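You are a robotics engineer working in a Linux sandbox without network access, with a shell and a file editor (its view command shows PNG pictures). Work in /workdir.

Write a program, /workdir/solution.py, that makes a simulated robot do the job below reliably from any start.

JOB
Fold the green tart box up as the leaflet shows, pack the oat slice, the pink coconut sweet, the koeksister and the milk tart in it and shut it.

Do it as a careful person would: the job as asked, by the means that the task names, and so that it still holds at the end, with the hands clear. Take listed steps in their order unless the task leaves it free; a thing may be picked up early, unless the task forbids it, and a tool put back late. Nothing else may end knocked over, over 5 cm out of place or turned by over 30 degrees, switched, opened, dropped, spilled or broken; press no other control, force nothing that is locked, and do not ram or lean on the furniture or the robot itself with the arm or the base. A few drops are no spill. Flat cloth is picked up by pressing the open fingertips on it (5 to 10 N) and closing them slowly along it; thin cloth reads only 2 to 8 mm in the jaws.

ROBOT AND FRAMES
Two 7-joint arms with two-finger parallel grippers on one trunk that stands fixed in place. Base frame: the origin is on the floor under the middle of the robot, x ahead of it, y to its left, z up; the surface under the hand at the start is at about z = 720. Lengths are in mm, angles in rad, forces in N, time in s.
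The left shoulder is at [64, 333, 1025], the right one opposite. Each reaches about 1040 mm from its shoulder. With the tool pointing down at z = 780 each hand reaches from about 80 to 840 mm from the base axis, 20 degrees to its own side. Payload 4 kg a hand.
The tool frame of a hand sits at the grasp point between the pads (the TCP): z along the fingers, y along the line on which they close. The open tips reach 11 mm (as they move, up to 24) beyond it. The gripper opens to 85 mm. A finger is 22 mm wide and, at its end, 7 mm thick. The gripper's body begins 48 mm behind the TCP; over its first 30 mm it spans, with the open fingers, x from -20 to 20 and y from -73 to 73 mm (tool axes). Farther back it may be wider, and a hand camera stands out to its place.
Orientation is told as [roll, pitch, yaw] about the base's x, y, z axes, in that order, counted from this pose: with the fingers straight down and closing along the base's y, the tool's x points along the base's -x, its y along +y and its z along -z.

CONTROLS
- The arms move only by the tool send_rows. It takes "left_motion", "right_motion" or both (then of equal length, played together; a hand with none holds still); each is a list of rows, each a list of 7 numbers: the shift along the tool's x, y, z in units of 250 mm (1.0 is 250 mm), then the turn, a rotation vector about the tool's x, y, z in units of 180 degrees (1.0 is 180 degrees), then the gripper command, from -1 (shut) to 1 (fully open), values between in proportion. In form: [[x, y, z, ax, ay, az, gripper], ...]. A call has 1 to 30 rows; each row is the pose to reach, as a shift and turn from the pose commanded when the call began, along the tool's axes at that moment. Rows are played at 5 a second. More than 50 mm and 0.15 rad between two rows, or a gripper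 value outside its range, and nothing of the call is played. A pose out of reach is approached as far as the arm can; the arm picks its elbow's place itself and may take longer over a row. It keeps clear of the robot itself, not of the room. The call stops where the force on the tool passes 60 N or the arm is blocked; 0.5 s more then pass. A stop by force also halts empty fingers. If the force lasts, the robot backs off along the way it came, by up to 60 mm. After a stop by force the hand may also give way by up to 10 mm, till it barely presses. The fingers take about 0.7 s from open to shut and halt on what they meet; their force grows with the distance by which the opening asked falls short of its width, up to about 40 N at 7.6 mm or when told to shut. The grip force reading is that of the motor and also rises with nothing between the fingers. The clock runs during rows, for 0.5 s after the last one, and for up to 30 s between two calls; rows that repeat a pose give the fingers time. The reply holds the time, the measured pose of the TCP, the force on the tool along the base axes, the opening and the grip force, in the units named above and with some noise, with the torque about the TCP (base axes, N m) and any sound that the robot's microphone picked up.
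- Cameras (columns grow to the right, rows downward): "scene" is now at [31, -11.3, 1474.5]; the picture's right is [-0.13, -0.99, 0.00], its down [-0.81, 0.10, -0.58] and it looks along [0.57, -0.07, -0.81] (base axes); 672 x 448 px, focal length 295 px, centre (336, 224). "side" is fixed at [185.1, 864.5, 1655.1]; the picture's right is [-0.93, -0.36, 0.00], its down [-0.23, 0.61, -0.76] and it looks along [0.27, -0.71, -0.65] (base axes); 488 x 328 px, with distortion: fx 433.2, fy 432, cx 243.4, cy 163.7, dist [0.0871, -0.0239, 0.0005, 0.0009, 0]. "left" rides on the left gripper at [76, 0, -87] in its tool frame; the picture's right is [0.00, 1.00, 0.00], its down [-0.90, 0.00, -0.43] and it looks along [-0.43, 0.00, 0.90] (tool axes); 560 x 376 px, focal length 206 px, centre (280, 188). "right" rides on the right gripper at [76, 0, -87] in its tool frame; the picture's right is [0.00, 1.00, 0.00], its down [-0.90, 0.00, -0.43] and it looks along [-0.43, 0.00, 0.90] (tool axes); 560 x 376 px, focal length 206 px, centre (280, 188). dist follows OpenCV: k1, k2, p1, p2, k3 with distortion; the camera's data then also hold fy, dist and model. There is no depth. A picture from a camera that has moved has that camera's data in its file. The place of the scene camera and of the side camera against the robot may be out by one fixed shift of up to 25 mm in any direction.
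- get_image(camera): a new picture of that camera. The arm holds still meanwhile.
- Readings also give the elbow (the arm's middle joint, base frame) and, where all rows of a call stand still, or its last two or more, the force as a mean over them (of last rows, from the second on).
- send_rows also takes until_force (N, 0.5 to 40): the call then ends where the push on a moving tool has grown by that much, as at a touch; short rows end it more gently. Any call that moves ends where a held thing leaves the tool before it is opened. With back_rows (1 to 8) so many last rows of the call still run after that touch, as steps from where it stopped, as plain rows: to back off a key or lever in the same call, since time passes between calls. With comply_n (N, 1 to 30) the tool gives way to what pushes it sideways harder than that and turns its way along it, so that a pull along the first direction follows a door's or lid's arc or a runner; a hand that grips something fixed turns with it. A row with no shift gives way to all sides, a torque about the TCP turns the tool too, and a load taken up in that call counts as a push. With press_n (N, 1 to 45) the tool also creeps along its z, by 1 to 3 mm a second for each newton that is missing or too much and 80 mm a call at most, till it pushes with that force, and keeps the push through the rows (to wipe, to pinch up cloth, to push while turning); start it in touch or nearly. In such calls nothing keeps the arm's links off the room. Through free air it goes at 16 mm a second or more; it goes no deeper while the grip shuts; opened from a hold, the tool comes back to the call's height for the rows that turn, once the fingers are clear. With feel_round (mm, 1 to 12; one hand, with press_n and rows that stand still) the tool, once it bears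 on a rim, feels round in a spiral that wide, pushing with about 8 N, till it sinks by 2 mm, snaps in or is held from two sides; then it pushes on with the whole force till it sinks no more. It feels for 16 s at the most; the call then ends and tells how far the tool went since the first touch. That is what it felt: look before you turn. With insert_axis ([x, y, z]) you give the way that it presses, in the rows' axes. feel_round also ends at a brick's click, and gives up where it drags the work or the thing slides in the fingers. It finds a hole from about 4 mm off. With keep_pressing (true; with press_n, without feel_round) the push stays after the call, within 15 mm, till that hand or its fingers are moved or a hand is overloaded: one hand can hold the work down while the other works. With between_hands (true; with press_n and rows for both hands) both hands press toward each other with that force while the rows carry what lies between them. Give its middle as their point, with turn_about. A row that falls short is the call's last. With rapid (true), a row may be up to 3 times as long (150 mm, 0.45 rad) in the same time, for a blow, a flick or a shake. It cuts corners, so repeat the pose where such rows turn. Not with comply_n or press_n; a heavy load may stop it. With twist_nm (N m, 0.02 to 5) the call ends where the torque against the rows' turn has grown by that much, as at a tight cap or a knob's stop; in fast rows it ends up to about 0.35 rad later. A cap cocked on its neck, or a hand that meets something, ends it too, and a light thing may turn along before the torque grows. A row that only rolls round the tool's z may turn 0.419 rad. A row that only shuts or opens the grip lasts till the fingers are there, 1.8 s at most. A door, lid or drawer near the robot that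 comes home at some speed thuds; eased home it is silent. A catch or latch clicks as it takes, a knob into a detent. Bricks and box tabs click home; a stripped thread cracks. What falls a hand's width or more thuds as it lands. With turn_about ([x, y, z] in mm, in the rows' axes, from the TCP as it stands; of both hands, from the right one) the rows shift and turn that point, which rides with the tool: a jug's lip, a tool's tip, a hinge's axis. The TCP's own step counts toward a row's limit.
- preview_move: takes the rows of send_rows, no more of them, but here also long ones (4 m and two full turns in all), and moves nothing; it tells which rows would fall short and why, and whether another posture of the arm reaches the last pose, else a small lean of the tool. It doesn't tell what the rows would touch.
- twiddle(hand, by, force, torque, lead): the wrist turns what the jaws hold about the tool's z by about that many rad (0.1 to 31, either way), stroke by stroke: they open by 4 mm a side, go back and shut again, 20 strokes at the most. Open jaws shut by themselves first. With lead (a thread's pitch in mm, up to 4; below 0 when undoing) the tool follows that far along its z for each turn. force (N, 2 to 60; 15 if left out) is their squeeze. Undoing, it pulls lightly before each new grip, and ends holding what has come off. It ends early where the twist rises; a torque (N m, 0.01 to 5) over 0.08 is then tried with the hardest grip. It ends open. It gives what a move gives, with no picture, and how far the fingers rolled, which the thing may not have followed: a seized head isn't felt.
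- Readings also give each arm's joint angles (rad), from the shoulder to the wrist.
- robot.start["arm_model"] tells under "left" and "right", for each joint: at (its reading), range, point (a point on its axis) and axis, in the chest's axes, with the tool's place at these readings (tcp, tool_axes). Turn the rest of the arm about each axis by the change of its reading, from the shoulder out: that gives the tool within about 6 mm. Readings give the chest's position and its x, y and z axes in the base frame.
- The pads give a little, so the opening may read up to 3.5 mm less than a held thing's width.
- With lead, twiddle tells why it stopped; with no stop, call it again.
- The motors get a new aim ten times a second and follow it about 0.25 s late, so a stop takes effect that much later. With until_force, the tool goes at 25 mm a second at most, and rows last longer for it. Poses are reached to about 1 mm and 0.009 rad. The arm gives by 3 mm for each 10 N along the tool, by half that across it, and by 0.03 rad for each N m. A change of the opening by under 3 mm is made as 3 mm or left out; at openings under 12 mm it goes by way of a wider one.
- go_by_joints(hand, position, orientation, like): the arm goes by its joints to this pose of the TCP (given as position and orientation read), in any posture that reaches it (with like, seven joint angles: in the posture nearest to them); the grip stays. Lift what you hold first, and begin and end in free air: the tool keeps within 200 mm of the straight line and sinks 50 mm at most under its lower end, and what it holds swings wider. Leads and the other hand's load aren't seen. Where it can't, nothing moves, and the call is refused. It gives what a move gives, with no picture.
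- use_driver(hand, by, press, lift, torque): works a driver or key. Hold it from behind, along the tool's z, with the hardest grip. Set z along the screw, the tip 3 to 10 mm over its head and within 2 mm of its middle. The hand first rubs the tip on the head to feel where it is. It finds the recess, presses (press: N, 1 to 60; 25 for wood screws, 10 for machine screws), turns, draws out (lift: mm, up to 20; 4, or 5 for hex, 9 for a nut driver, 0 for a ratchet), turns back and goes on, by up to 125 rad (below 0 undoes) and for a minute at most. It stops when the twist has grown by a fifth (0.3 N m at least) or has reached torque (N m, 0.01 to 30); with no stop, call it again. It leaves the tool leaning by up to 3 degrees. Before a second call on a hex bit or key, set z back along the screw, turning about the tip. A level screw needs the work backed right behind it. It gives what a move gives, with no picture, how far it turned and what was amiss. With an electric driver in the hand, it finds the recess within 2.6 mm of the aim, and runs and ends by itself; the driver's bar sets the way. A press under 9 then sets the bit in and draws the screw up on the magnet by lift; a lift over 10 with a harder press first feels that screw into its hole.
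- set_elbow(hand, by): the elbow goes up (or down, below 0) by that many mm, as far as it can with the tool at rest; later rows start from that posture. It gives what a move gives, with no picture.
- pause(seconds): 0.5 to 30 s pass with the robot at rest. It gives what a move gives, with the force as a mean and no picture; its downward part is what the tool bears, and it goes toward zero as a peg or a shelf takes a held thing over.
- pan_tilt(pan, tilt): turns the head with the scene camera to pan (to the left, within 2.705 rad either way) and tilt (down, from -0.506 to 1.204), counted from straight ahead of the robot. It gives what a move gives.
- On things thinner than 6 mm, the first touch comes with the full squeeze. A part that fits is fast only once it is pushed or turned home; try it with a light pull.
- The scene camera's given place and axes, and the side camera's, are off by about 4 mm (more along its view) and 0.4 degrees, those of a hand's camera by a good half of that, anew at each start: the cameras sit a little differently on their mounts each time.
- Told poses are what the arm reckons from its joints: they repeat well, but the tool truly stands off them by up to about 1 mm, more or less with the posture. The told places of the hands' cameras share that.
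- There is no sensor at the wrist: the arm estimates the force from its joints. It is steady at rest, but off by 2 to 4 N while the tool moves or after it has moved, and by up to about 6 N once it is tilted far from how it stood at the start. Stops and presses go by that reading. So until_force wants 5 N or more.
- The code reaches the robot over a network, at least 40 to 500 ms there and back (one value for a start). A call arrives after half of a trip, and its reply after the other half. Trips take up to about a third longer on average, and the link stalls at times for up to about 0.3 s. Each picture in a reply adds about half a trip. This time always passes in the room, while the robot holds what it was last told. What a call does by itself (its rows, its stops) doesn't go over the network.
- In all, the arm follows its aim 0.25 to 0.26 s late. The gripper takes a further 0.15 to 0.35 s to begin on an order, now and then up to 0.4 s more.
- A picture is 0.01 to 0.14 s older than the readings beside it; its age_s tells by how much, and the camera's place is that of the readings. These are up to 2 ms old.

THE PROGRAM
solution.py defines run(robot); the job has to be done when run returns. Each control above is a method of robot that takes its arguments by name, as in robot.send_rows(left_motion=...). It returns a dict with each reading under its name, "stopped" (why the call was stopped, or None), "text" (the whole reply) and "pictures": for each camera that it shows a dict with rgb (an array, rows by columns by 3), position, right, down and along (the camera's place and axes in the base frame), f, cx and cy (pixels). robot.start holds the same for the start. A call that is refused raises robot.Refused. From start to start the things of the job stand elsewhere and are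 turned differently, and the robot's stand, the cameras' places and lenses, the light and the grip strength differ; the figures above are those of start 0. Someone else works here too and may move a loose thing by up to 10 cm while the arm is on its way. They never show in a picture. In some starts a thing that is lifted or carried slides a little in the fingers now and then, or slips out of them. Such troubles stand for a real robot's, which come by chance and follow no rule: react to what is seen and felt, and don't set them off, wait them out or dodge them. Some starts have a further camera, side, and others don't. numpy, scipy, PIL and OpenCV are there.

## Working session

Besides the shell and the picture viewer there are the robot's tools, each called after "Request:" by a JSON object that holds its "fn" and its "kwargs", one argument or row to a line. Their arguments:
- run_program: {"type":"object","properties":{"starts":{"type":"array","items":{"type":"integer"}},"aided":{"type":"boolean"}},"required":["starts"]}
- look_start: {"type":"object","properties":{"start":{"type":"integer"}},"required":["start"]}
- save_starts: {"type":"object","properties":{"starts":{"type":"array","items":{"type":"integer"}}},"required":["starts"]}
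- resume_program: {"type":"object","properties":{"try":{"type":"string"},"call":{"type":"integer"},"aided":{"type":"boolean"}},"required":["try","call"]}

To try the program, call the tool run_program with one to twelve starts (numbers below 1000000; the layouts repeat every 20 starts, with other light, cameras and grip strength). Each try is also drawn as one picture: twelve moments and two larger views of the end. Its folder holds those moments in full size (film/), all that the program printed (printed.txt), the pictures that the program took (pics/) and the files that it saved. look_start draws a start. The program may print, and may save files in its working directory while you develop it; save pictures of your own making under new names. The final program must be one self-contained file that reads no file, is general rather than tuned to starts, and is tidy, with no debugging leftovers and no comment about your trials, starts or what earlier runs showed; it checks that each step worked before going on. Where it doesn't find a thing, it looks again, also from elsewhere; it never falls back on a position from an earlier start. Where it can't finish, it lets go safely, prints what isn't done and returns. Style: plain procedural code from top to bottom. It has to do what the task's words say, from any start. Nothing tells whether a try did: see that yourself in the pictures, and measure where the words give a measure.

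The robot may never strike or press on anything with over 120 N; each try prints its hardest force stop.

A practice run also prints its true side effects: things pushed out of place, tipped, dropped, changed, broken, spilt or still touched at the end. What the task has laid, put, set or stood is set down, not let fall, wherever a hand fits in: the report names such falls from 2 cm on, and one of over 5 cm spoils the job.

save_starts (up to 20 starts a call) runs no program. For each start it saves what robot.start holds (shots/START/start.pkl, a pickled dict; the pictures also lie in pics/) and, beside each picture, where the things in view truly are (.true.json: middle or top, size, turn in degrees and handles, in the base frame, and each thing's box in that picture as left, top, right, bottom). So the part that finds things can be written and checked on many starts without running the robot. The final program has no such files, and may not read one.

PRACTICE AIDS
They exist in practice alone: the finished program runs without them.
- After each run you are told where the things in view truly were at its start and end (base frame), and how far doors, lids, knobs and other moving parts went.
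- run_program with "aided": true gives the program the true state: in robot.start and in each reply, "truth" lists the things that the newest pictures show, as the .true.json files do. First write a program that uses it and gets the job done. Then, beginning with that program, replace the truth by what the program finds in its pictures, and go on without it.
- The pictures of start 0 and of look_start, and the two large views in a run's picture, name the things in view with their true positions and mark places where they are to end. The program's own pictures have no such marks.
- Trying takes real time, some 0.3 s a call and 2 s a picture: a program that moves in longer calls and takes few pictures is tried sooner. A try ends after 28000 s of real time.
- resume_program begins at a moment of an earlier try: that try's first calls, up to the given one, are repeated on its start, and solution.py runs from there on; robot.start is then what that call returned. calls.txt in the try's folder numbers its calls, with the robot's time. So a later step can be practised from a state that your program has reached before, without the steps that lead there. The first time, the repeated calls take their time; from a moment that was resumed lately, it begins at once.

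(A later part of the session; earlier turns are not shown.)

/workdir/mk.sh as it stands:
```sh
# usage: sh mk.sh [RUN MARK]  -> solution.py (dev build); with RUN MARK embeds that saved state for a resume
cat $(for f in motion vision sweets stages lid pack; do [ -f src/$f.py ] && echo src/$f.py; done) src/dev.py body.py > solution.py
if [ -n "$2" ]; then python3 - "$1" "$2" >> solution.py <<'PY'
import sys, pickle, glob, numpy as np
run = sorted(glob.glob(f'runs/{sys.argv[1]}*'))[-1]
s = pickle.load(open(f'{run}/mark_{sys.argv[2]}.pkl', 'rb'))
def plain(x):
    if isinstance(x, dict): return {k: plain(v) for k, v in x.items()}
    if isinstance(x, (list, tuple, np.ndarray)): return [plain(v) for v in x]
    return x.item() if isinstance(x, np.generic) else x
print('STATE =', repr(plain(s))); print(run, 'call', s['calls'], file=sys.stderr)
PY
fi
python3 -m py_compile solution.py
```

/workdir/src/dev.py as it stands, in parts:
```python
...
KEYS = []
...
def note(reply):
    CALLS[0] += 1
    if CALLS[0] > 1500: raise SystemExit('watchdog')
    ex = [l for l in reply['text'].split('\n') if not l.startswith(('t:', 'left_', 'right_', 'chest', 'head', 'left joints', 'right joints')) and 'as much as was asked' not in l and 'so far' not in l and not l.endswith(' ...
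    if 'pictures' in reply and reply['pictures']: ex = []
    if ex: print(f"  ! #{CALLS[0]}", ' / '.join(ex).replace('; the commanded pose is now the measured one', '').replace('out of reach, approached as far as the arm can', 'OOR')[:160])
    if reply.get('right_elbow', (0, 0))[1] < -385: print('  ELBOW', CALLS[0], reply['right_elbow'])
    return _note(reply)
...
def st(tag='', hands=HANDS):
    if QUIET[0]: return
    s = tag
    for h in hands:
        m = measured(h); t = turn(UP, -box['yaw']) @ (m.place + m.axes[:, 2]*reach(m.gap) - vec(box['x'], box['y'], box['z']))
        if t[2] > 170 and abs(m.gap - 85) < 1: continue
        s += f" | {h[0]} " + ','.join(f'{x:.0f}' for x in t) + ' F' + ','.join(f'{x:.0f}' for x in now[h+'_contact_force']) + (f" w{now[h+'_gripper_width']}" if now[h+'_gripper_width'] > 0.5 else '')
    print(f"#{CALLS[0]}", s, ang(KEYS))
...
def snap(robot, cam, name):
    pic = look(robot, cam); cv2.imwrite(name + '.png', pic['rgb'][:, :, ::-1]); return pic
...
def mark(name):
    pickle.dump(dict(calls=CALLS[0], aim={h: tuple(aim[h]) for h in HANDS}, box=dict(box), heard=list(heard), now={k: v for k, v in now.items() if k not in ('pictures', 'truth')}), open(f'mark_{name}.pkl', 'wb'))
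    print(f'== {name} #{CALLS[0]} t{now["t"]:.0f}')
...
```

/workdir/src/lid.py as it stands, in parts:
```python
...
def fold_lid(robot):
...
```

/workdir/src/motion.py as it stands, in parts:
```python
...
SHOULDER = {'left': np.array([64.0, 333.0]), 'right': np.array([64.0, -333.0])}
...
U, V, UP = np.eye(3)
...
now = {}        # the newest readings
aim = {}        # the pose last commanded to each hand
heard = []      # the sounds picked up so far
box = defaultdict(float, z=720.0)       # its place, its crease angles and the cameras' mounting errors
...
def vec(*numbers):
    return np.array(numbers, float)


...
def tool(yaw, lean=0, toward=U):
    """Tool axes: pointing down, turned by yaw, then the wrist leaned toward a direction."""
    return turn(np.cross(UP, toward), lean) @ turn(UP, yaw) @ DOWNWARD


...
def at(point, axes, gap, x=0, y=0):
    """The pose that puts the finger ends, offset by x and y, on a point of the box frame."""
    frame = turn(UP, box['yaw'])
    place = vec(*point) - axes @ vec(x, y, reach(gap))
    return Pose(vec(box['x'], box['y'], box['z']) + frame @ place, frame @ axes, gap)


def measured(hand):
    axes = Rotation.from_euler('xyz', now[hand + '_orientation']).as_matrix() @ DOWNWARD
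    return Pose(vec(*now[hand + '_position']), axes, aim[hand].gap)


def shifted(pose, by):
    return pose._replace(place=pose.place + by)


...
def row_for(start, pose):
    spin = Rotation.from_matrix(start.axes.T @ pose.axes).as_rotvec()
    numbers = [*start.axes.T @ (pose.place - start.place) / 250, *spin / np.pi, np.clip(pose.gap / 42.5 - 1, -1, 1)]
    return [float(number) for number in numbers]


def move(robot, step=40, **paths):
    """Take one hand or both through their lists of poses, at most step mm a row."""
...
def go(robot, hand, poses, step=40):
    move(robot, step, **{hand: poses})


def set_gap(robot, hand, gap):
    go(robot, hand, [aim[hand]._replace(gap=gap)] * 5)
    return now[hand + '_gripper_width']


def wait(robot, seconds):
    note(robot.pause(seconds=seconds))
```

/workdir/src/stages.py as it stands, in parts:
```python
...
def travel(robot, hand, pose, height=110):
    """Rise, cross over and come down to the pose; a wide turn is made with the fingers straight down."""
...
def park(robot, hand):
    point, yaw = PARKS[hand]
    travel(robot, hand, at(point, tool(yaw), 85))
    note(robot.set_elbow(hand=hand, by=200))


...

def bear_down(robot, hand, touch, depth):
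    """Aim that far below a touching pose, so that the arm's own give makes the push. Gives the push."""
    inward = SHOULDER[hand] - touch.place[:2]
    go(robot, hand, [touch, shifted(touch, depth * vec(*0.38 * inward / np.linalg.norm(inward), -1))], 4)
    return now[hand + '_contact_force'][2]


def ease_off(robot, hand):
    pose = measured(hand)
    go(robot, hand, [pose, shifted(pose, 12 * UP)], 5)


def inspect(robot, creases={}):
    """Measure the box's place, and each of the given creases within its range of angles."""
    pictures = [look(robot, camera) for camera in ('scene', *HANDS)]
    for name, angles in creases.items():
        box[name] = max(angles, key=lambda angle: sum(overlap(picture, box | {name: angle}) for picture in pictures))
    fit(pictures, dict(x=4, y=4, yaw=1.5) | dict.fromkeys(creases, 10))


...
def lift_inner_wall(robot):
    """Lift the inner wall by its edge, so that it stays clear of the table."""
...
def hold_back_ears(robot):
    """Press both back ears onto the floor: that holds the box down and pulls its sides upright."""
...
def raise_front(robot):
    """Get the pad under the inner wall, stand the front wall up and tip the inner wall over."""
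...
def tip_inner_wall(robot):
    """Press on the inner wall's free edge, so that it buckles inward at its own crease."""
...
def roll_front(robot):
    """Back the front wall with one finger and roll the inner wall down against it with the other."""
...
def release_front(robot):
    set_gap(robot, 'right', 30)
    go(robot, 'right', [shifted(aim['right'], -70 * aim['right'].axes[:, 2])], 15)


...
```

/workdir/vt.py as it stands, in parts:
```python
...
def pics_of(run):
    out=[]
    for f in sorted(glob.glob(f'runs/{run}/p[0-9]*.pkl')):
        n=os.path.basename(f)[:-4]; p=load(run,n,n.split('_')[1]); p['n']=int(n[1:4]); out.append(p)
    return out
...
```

View /workdir/start0/pics/000_scene.png

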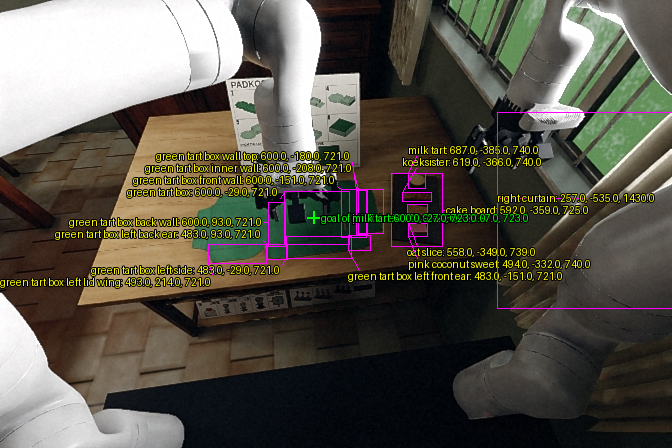

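```bash
cd /workdir; for r in 055_start1 056_start1 057_start6; do echo == $r; cat runs/$r/printed.txt | cut -c1-200; done; ls runs/057_start6 runs/057_start6/film; cat vt.py mont.py
```

```text
== 055_start1
#131 held | l -1,77,39 F2,-1,21 w87.2 | r 0,-168,48 F1,1,1 w85.2 fw=-0 iw=16 ls=92 rs=92 wt=6
#135 wall up | l -2,78,37 F2,-1,19 w87.2 | r 0,-57,82 F1,-3,2 w41.2 fw=90 iw=30 ls=92 rs=92 wt=16
#141 seen 599.3,-29.4,-0.3 (600,-29,-1) fw 53(nan) iw 16(17)
== raised #141 t352
#144 pressed | l -2,76,37 F2,-1,19 w87.2 | r 0,-132,92 F-2,-2,8 fw=43 iw=34 ls=92 rs=92 wt=15
#145 half | l -2,76,37 F2,-1,19 w87.2 | r 1,-101,80 F-1,0,5 fw=42 iw=70 ls=92 rs=92 wt=19
#147 tipped | l -2,76,37 F2,-1,19 w87.2 | r 1,-87,65 F0,0,2 fw=44 iw=94 ls=92 rs=92 wt=16
#153 seen 599.3,-29.4,-0.2 (600,-29,-1) iw 64(54) fw 47(48)
#153 tipped | l -2,76,37 F2,-1,19 w87.2 fw=48 iw=54 ls=92 rs=92
== tipped #153 t377
#158 level | l -2,76,37 F2,-1,18 w87.2 | r -0,-81,41 F-1,0,4 w36.8 fw=90 iw=95 ls=92 rs=92
  ! #159 stopped in row 13 (right hand): the held thing left the tool
#160 down | l -2,76,37 F2,-2,21 w87.2 | r 0,-86,21 F-1,2,5 w23.6 fw=90 iw=136 ls=92 rs=92
#161 14 | l -2,76,37 F1,-2,21 w87.2 | r 1,-88,19 F-1,3,6 w18.4 fw=91 iw=134 ls=92 rs=92
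#162 11 | l -2,76,37 F1,-2,21 w87.2 | r 0,-89,18 F-1,4,4 w16.4 fw=91 iw=132 ls=92 rs=92
== rolled #162 t399
#163 12 11 | l -2,76,37 F2,-2,20 w87.2 | r 0,-90,17 F-3,2,10 w14.4 fw=91 iw=128 ls=92 rs=92
#164 9 11 | l -2,76,37 F2,-2,20 w87.2 | r 1,-91,15 F-3,0,11 w13.2 fw=91 iw=126 ls=92 rs=92
#165 9 8 | l -2,76,37 F2,-2,20 w87.2 | r 1,-92,14 F-3,-0,10 w11.2 fw=91 iw=124 ls=92 rs=92
#166 14 8 | l -2,76,37 F1,-2,21 w87.2 | r 1,-92,13 F0,1,1 w10.4 fw=91 iw=122 ls=92 rs=92
#167 off | l -2,76,36 F2,-2,20 w87.2 | r 0,-84,90 F0,-1,0 w30.0 fw=52 iw=78 ls=92 rs=92
== 056_start1
#163 slid | l -4,76,33 F-0,-1,15 w87.2 | r -31,-93,17 F6,1,2 w17.2 fw=91 iw=128 ls=92 rs=92 wt=42
#164 8 | l -4,76,33 F-1,-1,16 w87.2 | r -31,-94,17 F5,1,1 w14.0 fw=91 iw=125 ls=92 rs=92 wt=50
#165 left off | l -4,77,44 F1,0,1 w86.4 | r -34,-94,17 F2,0,2 w12.8 fw=91 iw=123 ls=92 rs=92 wt=54
#167 over | l 47,-90,68 F2,4,4 | r -34,-96,16 F0,-3,1 w10.0 fw=90 iw=121 ls=92 rs=92 wt=56
== over #167 t408
#168 6 | l 46,-88,56 F2,4,9 | r -34,-96,16 F0,-3,0 w10.0 fw=90 iw=121 ls=92 rs=92 wt=57
#169 12 | l 46,-89,55 F0,5,15 | r -34,-96,16 F0,-3,1 w9.6 fw=90 iw=120 ls=92 rs=92 wt=58
#170 18 | l 46,-89,55 F2,4,19 | r -34,-96,16 F1,-3,1 w9.6 fw=90 iw=120 ls=92 rs=92 wt=59
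#171 24 | l 46,-88,55 F2,4,26 | r -34,-96,16 F1,-2,1 w9.2 fw=90 iw=119 ls=92 rs=92 wt=60
  ! #172 heard: click, click
#172 30 | l 46,-88,53 F3,4,30 | r -34,-96,16 F2,-2,1 w9.6 fw=90 iw=99 ls=91 rs=89 wt=82
#173 opened | l 46,-87,53 F2,7,30 | r -34,-92,15 F2,-4,0 w20.0 fw=90 iw=98 ls=91 rs=89 wt=82
#174 off | l 46,-85,59 F0,4,-4 | r -33,-90,18 F1,-3,4 w20.0 fw=90 iw=97 ls=91 rs=89 wt=82
== 057_start6
#141 seen 604.3,-26.0,-0.8 (603,-27,0) fw 48(nan) iw 23(21)
#146 tipped | l -3,75,38 F3,0,18 w87.6 | r 1,-88,59 F1,0,0 fw=49 iw=104 ls=92 rs=92 wt=14
#153 rolled | l -3,75,38 F2,0,18 w87.6 | r -34,-92,17 F0,4,5 w15.3 fw=91 iw=130 ls=92 rs=92 wt=39
#157 pressed 33 | l 50,-96,57 F-1,9,31 | r -35,-98,14 F-3,-4,1 w11.1 fw=90 iw=120 ls=92 rs=92 wt=60
#158 pressed 43 | l 51,-100,56 F-4,12,40 | r -34,-100,13 F-1,-6,1 w13.5 fw=90 iw=112 ls=92 rs=92 wt=68
click False
#168 seen 626.6,-14.9,-12.8 (637,18,-14) fw 97(51)
#168 locked fw=51 iw=75 rs=81 wt=37
#175 pressed 30 | l -10,72,4 F0,1,15 w86.1 | r 2,-93,46 F-12,-11,28 fw=45 iw=57 ls=90 rs=90 wt=65
#184 seen 628.4,2.7,-11.7 (634,36,-12) ls 84(nan) rs 82(nan)
#184 seated | r -3,-212,163 F1,1,-0 w85.2 fw=41 iw=75 wt=39
== front #184 t498
TROUBLE the front wall is not between the fingers
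#187 at trouble | r -1,-87,6 F-0,2,5 w67.2 
runs/057_start6:
calls.txt
film
film.png
mark_front.pkl
p139_scene.pkl
p140_left.pkl
p141_right.pkl
p166_scene.pkl
p167_left.pkl
p168_right.pkl
p182_scene.pkl
p183_left.pkl
p184_right.pkl
p188_scene.pkl
pics
printed.txt
solution.py
trouble.png

runs/057_start6/film:
00_0s.png
01_26s.png
02_53s.png
03_76s.png
04_120s.png
05_165s.png
06_210s.png
07_270s.png
08_345s.png
09_391s.png
10_466s.png
11_523s.png
import sys, pickle, time
exec(open('src/motion.py').read()); exec(open('src/vision.py').read()); exec(open('src/sweets.py').read())
np.set_printoptions(suppress=True, precision=1, linewidth=200)
def load(run, name, cam):
    p = pickle.load(open(f'runs/{run}/{name}.pkl','rb')); p['position']=np.array(p['position'],float); return prepare(p, cam)
def draw(pic, radius=2.5, sc=2):
    im = cv2.resize(pic['rgb'][:,:,::-1].copy(), None, fx=sc, fy=sc, interpolation=cv2.INTER_CUBIC)
    for n, f, px in faces(pic, box)[0]:
        cv2.polylines(im, [np.int32(np.clip((px+0.5)*sc-0.5,-5000,5000)*8)], True, (0,255,255), 1, cv2.LINE_AA, 3)
    for e in edge_marks(pic, box, radius)[3]:
        cv2.circle(im, tuple(np.int32(((e+0.5)*sc-0.5)*8)), 8, (0,0,255), -1, cv2.LINE_AA, 3)
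    return im
import glob, os
ABBR = {'near side': 'ls', 'far side': 'rs', 'near front ear': 'lfe', 'near back ear': 'lbe', 'far front ear': 'rfe', 'far back ear': 'rbe', 'front': 'fw', 'ridge': 'wt', 'inner': 'iw', 'back': 'bw', 'lid': 'l', 'near wing': 'llw', 'far wing': 'rlw', 'flap': 'lf'}
def pics_of(run):
    out=[]
    for f in sorted(glob.glob(f'runs/{run}/p[0-9]*.pkl')):
        n=os.path.basename(f)[:-4]; p=load(run,n,n.split('_')[1]); p['n']=int(n[1:4]); out.append(p)
    return out
def groups(pics):
    g=[]
    for p in pics:
        if g and p['n']==g[-1][-1]['n']+1: g[-1].append(p)
        else: g.append([p])
    return g
def tstate(ps):
    t={}
    for p in ps:
        for o in p['truth'] or []:
            if o['name']=='green tart box': t.update(x=o['centre'][0],y=o['centre'][1],yaw=o['yaw'])
            elif 'now' in o and 'tart box' in o['name']:
                k=''.join(w[0] for w in o['name'].split()[3:]); t[[n for n in ABBR if ABBR[n]==k][0]]=o['now']
    return t
import sys,cv2,numpy as np,glob,os
# usage: mont.py run cols scale name[:crop] ...
run=sorted(glob.glob(f'runs/{sys.argv[1]}*'))[-1] if sys.argv[1]!='last' else sorted(glob.glob('runs/*'))[-1]
cols=int(sys.argv[2]); sc=float(sys.argv[3]); ims=[]
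for n in sys.argv[4:]:
    crop=None
    if ':' in n: n,c=n.split(':'); crop=[int(v) for v in c.split(',')]
    for f in sorted(glob.glob(f'{run}/{n}.png')):
        im=cv2.imread(f)
        if crop: im=im[crop[1]:crop[3],crop[0]:crop[2]]
        im=cv2.resize(im,None,fx=sc,fy=sc,interpolation=cv2.INTER_CUBIC if sc>1 else cv2.INTER_AREA)
        cv2.putText(im,os.path.basename(f)[:-4],(4,14),0,0.5,(0,255,255),1); ims.append(im)
H=max(i.shape[0] for i in ims);W=max(i.shape[1] for i in ims)
out=np.zeros((H*((len(ims)+cols-1)//cols),W*cols,3),np.uint8)
for k,im in enumerate(ims): out[k//cols*H:k//cols*H+im.shape[0],k%cols*W:k%cols*W+im.shape[1]]=im
cv2.imwrite('v/m.png',out); print(run,out.shape)
```

```bash
cd /workdir
python3 - <<'E'
s=open('src/stages.py').read()
a=s.index('def bear_down'); b=s.index('def ease_off')
s=s[:a]+'''def sunk(hand, touch, depth):
    """The aim that far below a touching pose at which the arm's own give pushes straight down."""
    inward = SHOULDER[hand] - touch.place[:2]
    return shifted(touch, depth * vec(*0.38 * inward / np.linalg.norm(inward), -1))


def bear_down(robot, hand, touch, depth):
    """Push down from a touching pose, by about 1 N for each mm. Gives the push."""
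    go(robot, hand, [touch, sunk(hand, touch, depth)], 4)
    return now[hand + '_contact_force'][2]


'''+s[b:]
open('src/stages.py','w').write(s)
E
cat > body.py <<'E'
WING_R, WING_TOP = 39, 162
def body(robot):
    KEYS[:] = 'fw wt iw ls rs'.split()
    lift_inner_wall(robot); ease_off(robot, 'left'); hold_back_ears(robot); raise_front(robot); park(robot, 'right')
    box.update(ridge=6, inner=18)
    inspect(robot, {'front': range(0, 90, 8), 'inner': range(0, 80, 10)}); mark('raised')
    tip_inner_wall(robot); mark('tipped')
    roll_front(robot); mark('rolled')
    grip = aim['right']._replace(gap=8)
    go(robot, 'right', [grip]*6); st('8')
    ease_off(robot, 'left'); st('left off')
    touch = at((45, -91, 57), tool(270, 15, V), 0)
    travel(robot, 'left', shifted(touch, 10*UP), 90); st('over'); mark('over')
    heard.clear()
    for d in (6, 12, 18, 22, 26, 30, 33):
        move(robot, 3, left=[sunk('left', touch, d)], right=[sunk('right', grip, min(d, 18)*0.5)]); st(f'{d}')
        if 'click' in heard: break
    snap(robot, 'scene', 's1'); st()
    mark('pressed')
E
sh mk.sh 052_start6 ears
```

```text
runs/052_start6 call 120
```

Request:
{"fn": "resume_program", "kwargs": {
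  "try": "052_start6",
  "call": 120,
  "aided": true
}}

```text
start 6: the program ran to its end; ended at 452 s after 45 calls; force stops 0; side effects: tart box front is still touched; tart box roll is still touched; tart box inner is still touched; picture: runs/058_start6/film.png
truly, at the start (base frame, mm): green tart box middle [600.0, -29.0, 721.0], turned 0.0 degrees; oat slice middle [556.0, -327.0, 739.0], turned -96.0 degrees; green tart box inside top [600.0, -27.0, 723.0], turned 0.0 degrees; pink coconut sweet middle [490.0, -325.0, 740.0], turned -84.0 degrees; koeksister middle [620.0, -328.0, 740.0], turned -87.0 degrees; milk tart middle [690.0, -330.0, 740.0], turned -91.0 degrees; green tart box left back ear middle [483.0, 93.0, 721.0], turned to 0.0 degrees (shut 90.0, open 0.0); green tart box left side middle [483.0, -29.0, 721.0], turned to 0.0 degrees (shut 90.0, open 0.0); cake board middle [592.0, -328.0, 725.0], turned -91.0 degrees; green tart box left lid wing middle [493.0, 214.0, 721.0], turned to 0.0 degrees (shut 90.0, open 0.0); green tart box left front ear middle [483.0, -151.0, 721.0], turned to -0.0 degrees (shut 90.0, open 0.0); green tart box back wall middle [600.0, 94.0, 721.0], turned to -0.0 degrees (shut 90.0, open 0.0); green tart box lid middle [600.0, 211.0, 721.0], turned to 0.0 degrees (shut 90.0, open 0.0); green tart box front wall middle [600.0, -151.0, 721.0], turned to -0.0 degrees (shut 90.0, open 0.0); green tart box inner wall middle [600.0, -208.0, 721.0], turned to 0.0 degrees (shut 90.0, open 0.0); right curtain middle [257.0, -535.0, 1430.0], slid to 480.9 (shut 0.0, open 566.0)
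truly, at the end (base frame, mm): green tart box middle [602.0, -28.0, 722.0], turned -1.0 degrees; oat slice middle [556.0, -327.0, 739.0], turned -96.0 degrees; green tart box inside top [602.0, -27.0, 723.0], turned -1.0 degrees; pink coconut sweet middle [490.0, -325.0, 740.0], turned -84.0 degrees; koeksister middle [620.0, -328.0, 740.0], turned -87.0 degrees; milk tart middle [690.0, -330.0, 740.0], turned -91.0 degrees; green tart box left front ear middle [539.0, -121.0, 746.0], turned to 89.6 degrees (shut 90.0, open 0.0); green tart box inner wall middle [601.0, -119.0, 748.0], turned to 98.3 degrees (shut 90.0, open 0.0); green tart box front wall middle [601.0, -125.0, 747.0], turned to 89.6 degrees (shut 90.0, open 0.0); green tart box wall top middle [601.0, -122.0, 773.0], turned to 82.1 degrees (shut 90.0, open 0.0); green tart box right front ear middle [663.0, -123.0, 747.0], turned to 89.6 degrees (shut 90.0, open 0.0); green tart box right side middle [694.0, -29.0, 747.0], turned to 90.1 degrees (shut 90.0, open 0.0); green tart box left side middle [511.0, -27.0, 747.0], turned to 91.3 degrees (shut 90.0, open 0.0); green tart box right back ear middle [666.0, 65.0, 747.0], turned to 87.5 degrees (shut 90.0, open 0.0); green tart box left back ear middle [541.0, 67.0, 747.0], turned to 87.7 degrees (shut 90.0, open 0.0); cake board middle [592.0, -328.0, 725.0], turned -91.0 degrees
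truly, parts that move: green tart box left back ear turns from 90 (shut) to 0 (open) degrees: 0 at the start, 0 to 109.8 on the way, 87.7 at the end; green tart box left side turns from 90 (shut) to 0 (open) degrees: 0 at the start, 0 to 92 on the way, 91.3 at the end; green tart box left lid wing turns from 90 (shut) to 0 (open) degrees: 0 at the start, 0 to 0 on the way, 0 at the end; green tart box left front ear turns from 90 (shut) to 0 (open) degrees: -0 at the start, -0 to 90.2 on the way, 89.6 at the end; green tart box back wall turns from 90 (shut) to 0 (open) degrees: -0 at the start, -0 to 0.5 on the way, -0 at the end; green tart box lid turns from 90 (shut) to 0 (open) degrees: 0 at the start, 0 to 0 on the way, -0 at the end; green tart box front wall turns from 90 (shut) to 0 (open) degrees: -0 at the start, -0 to 90.6 on the way, 89.6 at the end; green tart box inner wall turns from 90 (shut) to 0 (open) degrees: 0 at the start, 0 to 130.6 on the way, 98.3 at the end
#141 seen 604.8,-25.8,-0.8 (603,-27,0) fw 48(nan) iw 23(22)
== raised #141 t389
#146 tipped | l -4,76,38 F2,0,19 w87.6 | r 0,-88,59 F1,0,0 fw=48 iw=104 ls=92 rs=92 wt=13
== tipped #147 t413
#153 rolled | l -4,76,38 F2,0,19 w87.6 | r -33,-92,18 F3,3,4 w15.6 fw=91 iw=131 ls=92 rs=92 wt=37
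== rolled #153 t432
#154 8 | l -4,76,38 F2,0,19 w87.6 | r -34,-94,17 F3,2,2 w12.3 fw=91 iw=126 ls=92 rs=92 wt=47
#155 left off | l -4,76,51 F1,1,-0 w85.2 | r -34,-94,17 F1,1,2 w11.1 fw=91 iw=124 ls=92 rs=92 wt=52
#157 over | l 47,-89,71 F6,-0,2 | r -36,-95,15 F-2,0,1 w10.5 fw=90 iw=122 ls=92 rs=92 wt=56
== over #157 t441
#158 6 | l 44,-88,56 F-1,4,5 | r -35,-95,14 F-0,-1,4 w9.9 fw=90 iw=121 ls=92 rs=92 wt=58
#159 12 | l 45,-88,56 F0,3,9 | r -35,-96,13 F0,-0,7 w9.6 fw=90 iw=120 ls=92 rs=92 wt=59
#160 18 | l 45,-88,56 F1,3,15 | r -35,-96,10 F3,0,6 w9.3 fw=90 iw=119 ls=92 rs=92 wt=61
#161 22 | l 45,-88,55 F1,2,17 | r -35,-96,9 F3,0,4 w9.3 fw=90 iw=113 ls=92 rs=92 wt=67
#162 26 | l 45,-88,55 F1,2,21 | r -35,-96,9 F4,0,4 w9.3 fw=90 iw=111 ls=92 rs=91 wt=69
#163 30 | l 45,-88,54 F1,2,25 | r -35,-96,9 F4,0,4 w9.3 fw=90 iw=110 ls=92 rs=91 wt=70
#164 33 | l 44,-88,54 F0,3,27 | r -35,-96,9 F4,0,4 w9.3 fw=90 iw=109 ls=92 rs=91 wt=71
#165  | l 44,-88,54 F0,3,27 | r -35,-96,9 F4,0,4 w9.3 fw=90 iw=109 ls=92 rs=91 wt=71
== pressed #165 t451
```

```bash
cd /workdir; cat > body.py <<'E'
WING_R, WING_TOP = 39, 162
def body(robot):
    KEYS[:] = 'fw wt iw ls rs'.split()
    for k in range(6):
        wait(robot, 1); st(f'wait {k}')
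        if 'click' in heard: break
    wait(robot, 3); st('more')
    mark('clicked')
E
sh mk.sh 058_start6 pressed
```

```text
runs/058_start6 call 165
```

Request:
{"fn": "resume_program", "kwargs": {
  "try": "058_start6",
  "call": 165,
  "aided": true
}}

```text
start 6: the program ran to its end; ended at 457 s after 2 calls; force stops 0; side effects: tart box front is still touched; tart box roll is still touched; tart box inner is still touched; picture: runs/059_start6/film.png
truly, at the start (base frame, mm): green tart box middle [600.0, -29.0, 721.0], turned 0.0 degrees; oat slice middle [556.0, -327.0, 739.0], turned -96.0 degrees; green tart box inside top [600.0, -27.0, 723.0], turned 0.0 degrees; pink coconut sweet middle [490.0, -325.0, 740.0], turned -84.0 degrees; koeksister middle [620.0, -328.0, 740.0], turned -87.0 degrees; milk tart middle [690.0, -330.0, 740.0], turned -91.0 degrees; green tart box left back ear middle [483.0, 93.0, 721.0], turned to 0.0 degrees (shut 90.0, open 0.0); green tart box left side middle [483.0, -29.0, 721.0], turned to 0.0 degrees (shut 90.0, open 0.0); cake board middle [592.0, -328.0, 725.0], turned -91.0 degrees; green tart box left lid wing middle [493.0, 214.0, 721.0], turned to 0.0 degrees (shut 90.0, open 0.0); green tart box left front ear middle [483.0, -151.0, 721.0], turned to -0.0 degrees (shut 90.0, open 0.0); green tart box back wall middle [600.0, 94.0, 721.0], turned to -0.0 degrees (shut 90.0, open 0.0); green tart box lid middle [600.0, 211.0, 721.0], turned to 0.0 degrees (shut 90.0, open 0.0); green tart box front wall middle [600.0, -151.0, 721.0], turned to -0.0 degrees (shut 90.0, open 0.0); green tart box inner wall middle [600.0, -208.0, 721.0], turned to 0.0 degrees (shut 90.0, open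 0.0); right curtain middle [257.0, -535.0, 1430.0], slid to 480.9 (shut 0.0, open 566.0)
truly, at the end (base frame, mm): green tart box middle [602.0, -28.0, 722.0], turned -1.0 degrees; oat slice middle [556.0, -327.0, 739.0], turned -96.0 degrees; green tart box inside top [602.0, -27.0, 723.0], turned -1.0 degrees; pink coconut sweet middle [490.0, -325.0, 740.0], turned -84.0 degrees; koeksister middle [620.0, -328.0, 740.0], turned -87.0 degrees; milk tart middle [690.0, -330.0, 740.0], turned -91.0 degrees; green tart box left front ear middle [539.0, -121.0, 746.0], turned to 89.6 degrees (shut 90.0, open 0.0); green tart box inner wall middle [601.0, -119.0, 748.0], turned to 96.1 degrees (shut 90.0, open 0.0); green tart box front wall middle [601.0, -125.0, 747.0], turned to 89.6 degrees (shut 90.0, open 0.0); green tart box wall top middle [601.0, -122.0, 773.0], turned to 84.3 degrees (shut 90.0, open 0.0); green tart box right side middle [694.0, -30.0, 747.0], turned to 90.1 degrees (shut 90.0, open 0.0); green tart box left side middle [511.0, -27.0, 747.0], turned to 91.3 degrees (shut 90.0, open 0.0); green tart box right back ear middle [666.0, 65.0, 747.0], turned to 87.5 degrees (shut 90.0, open 0.0); green tart box left back ear middle [541.0, 67.0, 747.0], turned to 87.7 degrees (shut 90.0, open 0.0); cake board middle [592.0, -328.0, 725.0], turned -91.0 degrees; green tart box back wall middle [604.0, 94.0, 722.0], turned to -0.3 degrees (shut 90.0, open 0.0)
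truly, parts that move: green tart box left back ear turns from 90 (shut) to 0 (open) degrees: 0 at the start, 0 to 109.8 on the way, 87.7 at the end; green tart box left side turns from 90 (shut) to 0 (open) degrees: 0 at the start, 0 to 92 on the way, 91.3 at the end; green tart box left lid wing turns from 90 (shut) to 0 (open) degrees: 0 at the start, 0 to 0 on the way, 0 at the end; green tart box left front ear turns from 90 (shut) to 0 (open) degrees: -0 at the start, -0 to 90.2 on the way, 89.6 at the end; green tart box back wall turns from 90 (shut) to 0 (open) degrees: -0 at the start, -0.3 to 0.5 on the way, -0.3 at the end; green tart box lid turns from 90 (shut) to 0 (open) degrees: 0 at the start, 0 to 0 on the way, -0 at the end; green tart box front wall turns from 90 (shut) to 0 (open) degrees: -0 at the start, -0 to 90.6 on the way, 89.6 at the end; green tart box inner wall turns from 90 (shut) to 0 (open) degrees: 0 at the start, 0 to 130.6 on the way, 96.1 at the end
  ! #166 heard: click, click
#166 wait 0 | l 45,-88,53 F1,3,27 | r -36,-96,8 F4,1,2 w9.6 fw=90 iw=98 ls=91 rs=90 wt=82
#167 more | l 45,-88,53 F1,3,26 | r -36,-96,8 F4,1,2 w9.6 fw=90 iw=96 ls=91 rs=90 wt=84
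== clicked #167 t457
```

```bash
cd /workdir
cat > body.py <<'E'
WING_R, WING_TOP = 39, 162
def press(robot, hand, force):
    pose = aim[hand]
    way = pose.axes.T @ (sunk(hand, pose, 1).place - pose.place)
    note(robot.send_rows(**{hand + '_motion': [row_for(pose, pose)] * 20}, press_n=force, insert_axis=list(way / np.linalg.norm(way))))
    print(now['text'][:200].split('\n')[0])
    aim[hand] = measured(hand)
def body(robot):
    KEYS[:] = 'fw wt iw ls rs'.split()
    go(robot, 'right', [measured('right')]*2); set_gap(robot, 'right', 24); st('opened')
    wait(robot, 4); st('4s')
    try:
        press(robot, 'left', 42); st('42')
    except robot.Refused as e: print('refused', e)
    wait(robot, 2); st('after')
    ease_off(robot, 'left'); st('off')
    release_front(robot); st('rel')
    park(robot, 'left'); park(robot, 'right')
    box.update(front=90, ridge=90, inner=90)
    inspect(robot, {'front': (50, 90), 'near side': (90,), 'far side': (90,)}); st('end'); mark('front')
    KEYS[:] = 'bw l llw rlw lf'.split()
    fold_lid(robot); mark('lid')
E
sh mk.sh 059_start6 clicked
```

```text
runs/059_start6 call 167
```

Request:
{"fn": "resume_program", "kwargs": {
  "try": "059_start6",
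  "call": 167,
  "aided": true
}}

```text
start 6: the program ran to its end; ended at 740 s after 91 calls; force stops 0; side effects: none; picture: runs/060_start6/film.png
truly, at the start (base frame, mm): green tart box middle [600.0, -29.0, 721.0], turned 0.0 degrees; oat slice middle [556.0, -327.0, 739.0], turned -96.0 degrees; green tart box inside top [600.0, -27.0, 723.0], turned 0.0 degrees; pink coconut sweet middle [490.0, -325.0, 740.0], turned -84.0 degrees; koeksister middle [620.0, -328.0, 740.0], turned -87.0 degrees; milk tart middle [690.0, -330.0, 740.0], turned -91.0 degrees; green tart box left back ear middle [483.0, 93.0, 721.0], turned to 0.0 degrees (shut 90.0, open 0.0); green tart box left side middle [483.0, -29.0, 721.0], turned to 0.0 degrees (shut 90.0, open 0.0); cake board middle [592.0, -328.0, 725.0], turned -91.0 degrees; green tart box left lid wing middle [493.0, 214.0, 721.0], turned to 0.0 degrees (shut 90.0, open 0.0); green tart box left front ear middle [483.0, -151.0, 721.0], turned to -0.0 degrees (shut 90.0, open 0.0); green tart box back wall middle [600.0, 94.0, 721.0], turned to -0.0 degrees (shut 90.0, open 0.0); green tart box lid middle [600.0, 211.0, 721.0], turned to 0.0 degrees (shut 90.0, open 0.0); green tart box front wall middle [600.0, -151.0, 721.0], turned to -0.0 degrees (shut 90.0, open 0.0); green tart box inner wall middle [600.0, -208.0, 721.0], turned to 0.0 degrees (shut 90.0, open 0.0); right curtain middle [257.0, -535.0, 1430.0], slid to 480.9 (shut 0.0, open 566.0)
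truly, at the end (base frame, mm): green tart box middle [603.0, -30.0, 721.0], turned -1.0 degrees; oat slice middle [556.0, -327.0, 739.0], turned -96.0 degrees; green tart box inside top [603.0, -28.0, 723.0], turned -1.0 degrees; pink coconut sweet middle [490.0, -325.0, 740.0], turned -84.0 degrees; koeksister middle [620.0, -328.0, 740.0], turned -87.0 degrees; milk tart middle [690.0, -330.0, 740.0], turned -91.0 degrees; green tart box lid flap middle [606.0, 190.0, 928.0], turned to 65.4 degrees (shut 90.0, open 0.0); green tart box wall top middle [602.0, -124.0, 773.0], turned to 90.3 degrees (shut 90.0, open 0.0); green tart box front wall middle [602.0, -127.0, 747.0], turned to 89.5 degrees (shut 90.0, open 0.0); green tart box inner wall middle [602.0, -120.0, 747.0], turned to 88.9 degrees (shut 90.0, open 0.0); cake board middle [592.0, -328.0, 725.0], turned -91.0 degrees; green tart box lid middle [606.0, 153.0, 833.0], turned to 15.9 degrees (shut 90.0, open 0.0); green tart box right lid wing middle [692.0, 137.0, 847.0], turned to 89.6 degrees (shut 90.0, open 0.0); green tart box left lid wing middle [519.0, 139.0, 847.0], turned to 91.1 degrees (shut 90.0, open 0.0); green tart box left side middle [512.0, -29.0, 747.0], turned to 91.2 degrees (shut 90.0, open 0.0); green tart box right side middle [695.0, -31.0, 747.0], turned to 90.0 degrees (shut 90.0, open 0.0)
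truly, parts that move: green tart box left back ear turns from 90 (shut) to 0 (open) degrees: 0 at the start, 0 to 87.8 on the way, 87.8 at the end; green tart box left side turns from 90 (shut) to 0 (open) degrees: 0 at the start, 0 to 91.7 on the way, 91.2 at the end; green tart box left lid wing turns from 90 (shut) to 0 (open) degrees: 0 at the start, -0.2 to 152.8 on the way, 91.1 at the end; green tart box left front ear turns from 90 (shut) to 0 (open) degrees: -0 at the start, -0 to 90 on the way, 89.6 at the end; green tart box back wall turns from 90 (shut) to 0 (open) degrees: -0 at the start, -0.2 to 90.5 on the way, 90.5 at the end; green tart box lid turns from 90 (shut) to 0 (open) degrees: 0 at the start, 0 to 36.6 on the way, 15.9 at the end; green tart box front wall turns from 90 (shut) to 0 (open) degrees: -0 at the start, -0 to 90.5 on the way, 89.5 at the end; green tart box inner wall turns from 90 (shut) to 0 (open) degrees: 0 at the start, 0 to 109.2 on the way, 88.9 at the end
#169 opened | l 44,-88,52 F2,3,25 | r -36,-96,8 F1,1,0 w24.0 fw=90 iw=86 ls=91 rs=90 wt=95
#170 4s | l 44,-88,52 F2,3,25 | r -35,-96,8 F1,1,0 w24.0 fw=90 iw=86 ls=91 rs=90 wt=95
  ! #171 stopped in row 20 (left hand): the arm was blocked
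t: 471.3
#171 42 | l 46,-88,52 F1,1,-1 | r -35,-97,8 F1,1,1 w24.0 fw=90 iw=85 ls=91 rs=90 wt=94
#172 after | l 46,-88,52 F0,1,-0 | r -35,-97,8 F1,1,0 w24.0 fw=90 iw=86 ls=91 rs=90 wt=94
#173 off | l 46,-88,63 F1,0,-3 | r -35,-97,8 F1,1,0 w24.0 fw=90 iw=86 ls=91 rs=90 wt=94
#175 rel | l 46,-88,63 F1,1,-3 | r -51,-96,77 F-0,0,-0 w30.0 fw=90 iw=86 ls=91 rs=90 wt=94
#182 seen 603.6,-30.1,-0.9 (603,-30,-1) fw 89(90) ls 91(91) rs 90(90)
#182 end fw=90 iw=86 ls=91 rs=90 wt=94
== front #182 t491
#188 seen 601.6,-28.7,-1.2 (603,-30,-1)
#196 pinched | l -1,305,124 F3,0,-1 w2.7 | r 4,-94,21 F-1,-2,-1 w9.6 l=27 lf=2 llw=0 rlw=0
#199 up | l -1,50,252 F2,1,-4 w3.3 | r 4,-94,22 F-1,-0,1 w10.5 l=25 lf=-4 llw=0 rlw=0
#205 seen 602.0,-28.0,-1.3 (603,-30,-1) bw 34(nan) l 12(nan)
== back #205 t567
#207 held | l -125,241,137 F0,-1,-2 w2.7 | r 4,-95,21 F-2,-1,-2 w9.6 l=13 lf=1 llw=-0
#209 154 | l -55,232,148 F-0,1,2 w3.9 | r 4,-96,22 F0,-3,-1 w9.6 l=14 lf=-27 llw=149 rlw=0
#210 158 | l -55,234,147 F-3,2,1 w4.8 | r 4,-96,22 F1,-3,-1 w9.6 l=12 lf=-32 llw=151 rlw=0
#211 162 | l -54,236,145 F-4,4,0 w5.1 | r 4,-96,22 F1,-4,-1 w9.6 l=12 lf=-36 llw=153 rlw=0
#218 seen 602.4,-27.9,-1.4 (603,-30,-1) bw 33(nan) l 12(nan) llw 90(nan) lf -17(-18)
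#220 held | l 125,246,134 F0,-1,-2 w3.3 | r 3,-95,21 F-1,-2,-1 w9.6 l=13 lf=-18 rlw=0
#223 154 | l 55,233,144 F1,0,-4 w3.6 | r 3,-95,21 F-3,1,0 w9.6 l=13 lf=-24 llw=91 rlw=152
#224 158 | l 54,236,143 F3,-0,-2 w3.9 | r 3,-95,22 F-3,1,2 w9.6 l=12 lf=-27 llw=91 rlw=153
#225 162 | l 54,239,141 F4,0,-1 w5.7 | r 3,-95,23 F-4,0,4 w9.6 l=11 lf=-26 llw=91 rlw=151
#232 seen 602.1,-29.5,-1.2 (603,-30,-1) bw 30(nan) l 13(nan) rlw 89(nan) lf -20(-18)
#234 held | l -1,288,164 F2,-1,-1 w3.3 | r 3,-94,21 F-1,0,-0 w9.6 l=13 lf=-0 llw=91 rlw=90
#236 over | l -1,277,137 F4,4,-1 w3.3 | r 3,-94,21 F-1,2,0 w9.6 l=13 lf=112 llw=91 rlw=90
#243 seen 602.0,-29.4,-1.3 (603,-30,-1) bw 24(nan) l 18(nan) lf 28(65)
#248 stood | l -1,52,119 F4,-0,-2 | r 3,-94,21 F-2,-0,-2 w9.6 bw=90 l=36 lf=65 llw=91 rlw=90
#258 seen 603.8,-30.8,-1.0 (603,-30,-1) bw 43(nan) l 14(16) lf 65(65) llw 89(91) rlw 90(90)
== lid #258 t738
```

```bash
cd /workdir
ls runs/051_start6 runs/051_start0; cat t4.py; tail -40 runs/051_start6/solution.py | head -60
```

```text
runs/051_start0:
calls.txt
film
film.png
koe0.pkl
koe0.png
koe1.pkl
koe1.png
koe2.pkl
koe2.png
koe3.pkl
koe3.png
left0.pkl
left0.png
left1.pkl
left1.png
left2.pkl
left2.png
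mil0.pkl
mil0.png
mil1.pkl
mil1.png
mil2.pkl
mil2.png
mil3.pkl
mil3.png
oat0.pkl
oat0.png
oat1.pkl
oat1.png
oat2.pkl
oat2.png
oat3.pkl
oat3.png
packed.pkl
packed.png
pics
pin0.pkl
pin0.png
pin1.pkl
pin1.png
pin2.pkl
pin2.png
pin3.pkl
pin3.png
printed.txt
right0.pkl
right0.png
right1.pkl
right1.png
right2.pkl
right2.png
scene.pkl
scene.png
solution.py

runs/051_start6:
calls.txt
film
film.png
koe0.pkl
koe0.png
koe1.pkl
koe1.png
koe2.pkl
koe2.png
koe3.pkl
koe3.png
left0.pkl
left0.png
left1.pkl
left1.png
left2.pkl
left2.png
mil0.pkl
mil0.png
mil1.pkl
mil1.png
mil2.pkl
mil2.png
mil3.pkl
mil3.png
oat0.pkl
oat0.png
oat1.pkl
oat1.png
oat2.pkl
oat2.png
oat3.pkl
oat3.png
packed.pkl
packed.png
pics
pin0.pkl
pin0.png
pin1.pkl
pin1.png
pin2.pkl
pin2.png
pin3.pkl
pin3.png
printed.txt
right0.pkl
right0.png
right1.pkl
right1.png
right2.pkl
right2.png
scene.pkl
scene.png
solution.py
exec(open('vt.py').read())
for run in sys.argv[1:]:
  pics=pics_of(run)
  for sp,sr in ((1.5,.15),(.6,.05),(.3,.025)):
    box.clear(); box['z']=720.
    score,x,y,yaw=match_blank(pics[0]); box.update(x=x,y=y,yaw=yaw)
    place=dict(x=30,y=30,yaw=5); fit(pics[1:7],place,(30,16,8))
    mounts = {name: spread for hand in HANDS for name, spread in zip(mount_names(hand), [sp] * 3 + [sr] * 3)}
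    n=fit(pics[1:7],place|mounts,(8,4,2.5)); m=fit(pics[:1], dict(zip(mount_names('scene'), [12] * 3 + [0.1] * 3)), (14, 6, 2.5))
    out=f"{run} {sp} n{n},{m} {box['x']-600:.1f},{box['y']+29:.1f},{box['yaw']:.2f} |"
    for g in groups(pics[7:]):
        t=tstate(g); box.update({k:v for k,v in t.items() if k in ABBR})
        fit(g,dict(x=4,y=4,yaw=1.5)); out+=f" {box['x']-t['x']:.1f},{box['y']-t['y']:.1f},{box['yaw']:.1f}"
    print(out)
  print({c: [round(float(box[k]), 2) for k in mount_names(c)] for c in ('scene', *HANDS)})
def init(robot):
    now.update(robot.start)
    for hand in HANDS:
        aim[hand] = Pose(None, None, min(85.0, now[hand + '_gripper_width']))
        aim[hand] = measured(hand)
def run(robot):
    init(robot)
    note(robot.pan_tilt(pan=0, tilt=0.95))
    move(robot, left=[at((500, 330, 220), tool(30), 85)], right=[at((560, -330, 220), tool(30), 85)])
    e = [now[h + '_elbow'] for h in HANDS]
    for h in HANDS: note(robot.set_elbow(hand=h, by=200))
    print('elbows', e, [now[h + '_elbow'] for h in HANDS])
    pic = prepare(snap(robot, 'scene', 'scene'), 'scene')
    s, x, y, yaw = match_blank(pic); box.update(x=x, y=y, yaw=yaw); print(f'{s:.2f}', x, y, yaw)
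    for h, v in (('left', 90), ('right', 0)):
        park = aim[h]
        for k, (u, z, yaw) in enumerate(((0, 220, 30), (0, 110, 120), (0, 220, 210))):
            go(robot, h, [at((u, v, z), tool(yaw), 85)]); snap(robot, h, f'{h}{k}')
        go(robot, h, [park._replace(axes=tool(90))])
    box.update(x=0, y=0, yaw=0)
    for n, w, g, to in (('oat slice', 42, 40.5, (628, -71)), ('pink coconut sweet', 34, 32.5, (567, 21)), ('koeksister', 29, 24.5, (566, -57)), ('milk tart', 57, 53, (630, 10))):
        go(robot, 'right', [at((590, -330, 170), tool(90), 85)]); snap(robot, 'right', n[:3] + '0')
        o = truth(n); x, y, z = o['centre']; R = tool(90 if 'tart' in n else o['yaw'] % 180)
        go(robot, 'right', [at((x, y, 80), R, w + 16)]); snap(robot, 'right', n[:3] + '1')
        if truth(n)['centre'] != o['centre']:
            print('MOVED', n, o['centre'], truth(n)['centre'], o['yaw'], truth(n)['yaw']); o = truth(n); x, y, z = o['centre']; R = tool(90 if 'tart' in n else o['yaw'] % 180)
            go(robot, 'right', [at((x, y, 80), R, w + 16)])
        go(robot, 'right', [at((x, y, z - 726), R, w + 16)], step=15); snap(robot, 'right', n[:3] + '2')
        if truth(n)['centre'] != o['centre']: print('MOVED late', n, o['centre'], truth(n)['centre'])
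        out = []
        for k in range(1 if w in (42, 34) else 3):
            if k: go(robot, 'right', [at((x, y, z - 726), R, g)], step=5); set_gap(robot, 'right', w + 10)
            for gg in g + 3.3*np.arange(3, -1, -1): go(robot, 'right', [at((x, y, z - 726), R, gg)]*4)
            out.append(f"w{now['right_gripper_width']} f{now['right_finger_force']}")
            go(robot, 'right', [at((x, y, z - 711), R, g)], step=5); out.append(f"+{truth(n)['centre'][2] - z:.0f}")
        go(robot, 'right', [at((x, y, 70), R, g), at((*to, 70), tool(90), g)], step=20); snap(robot, 'right', n[:3] + '3')
        print(n[:4], *out, '|', now['right_finger_force'], now['right_gripper_width'], np.array(truth(n)['centre']) - (*to, 796), truth(n)['tilt'])
        go(robot, 'right', [at((*to, 7), tool(90), g)], step=10); set_gap(robot, 'right', w + 8)
        go(robot, 'right', [at((*to, 80), tool(90), w + 8)], step=20)
    go(robot, 'right', [at((600, -20, 170), tool(90), 85)]); snap(robot, 'right', 'packed')
```

```bash
cd /workdir; python3 - <<'E'
from vt import *
ps=pics_of('060_start6')
ims=[]
for p in ps[-3:]:
    box.update(p['box']); im=p['rgb'][:,:,::-1]; ims.append(cv2.resize(im,(560,376)))
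cv2.imwrite('v/m.png',np.hstack(ims))
E
```

```text
(no output)
```

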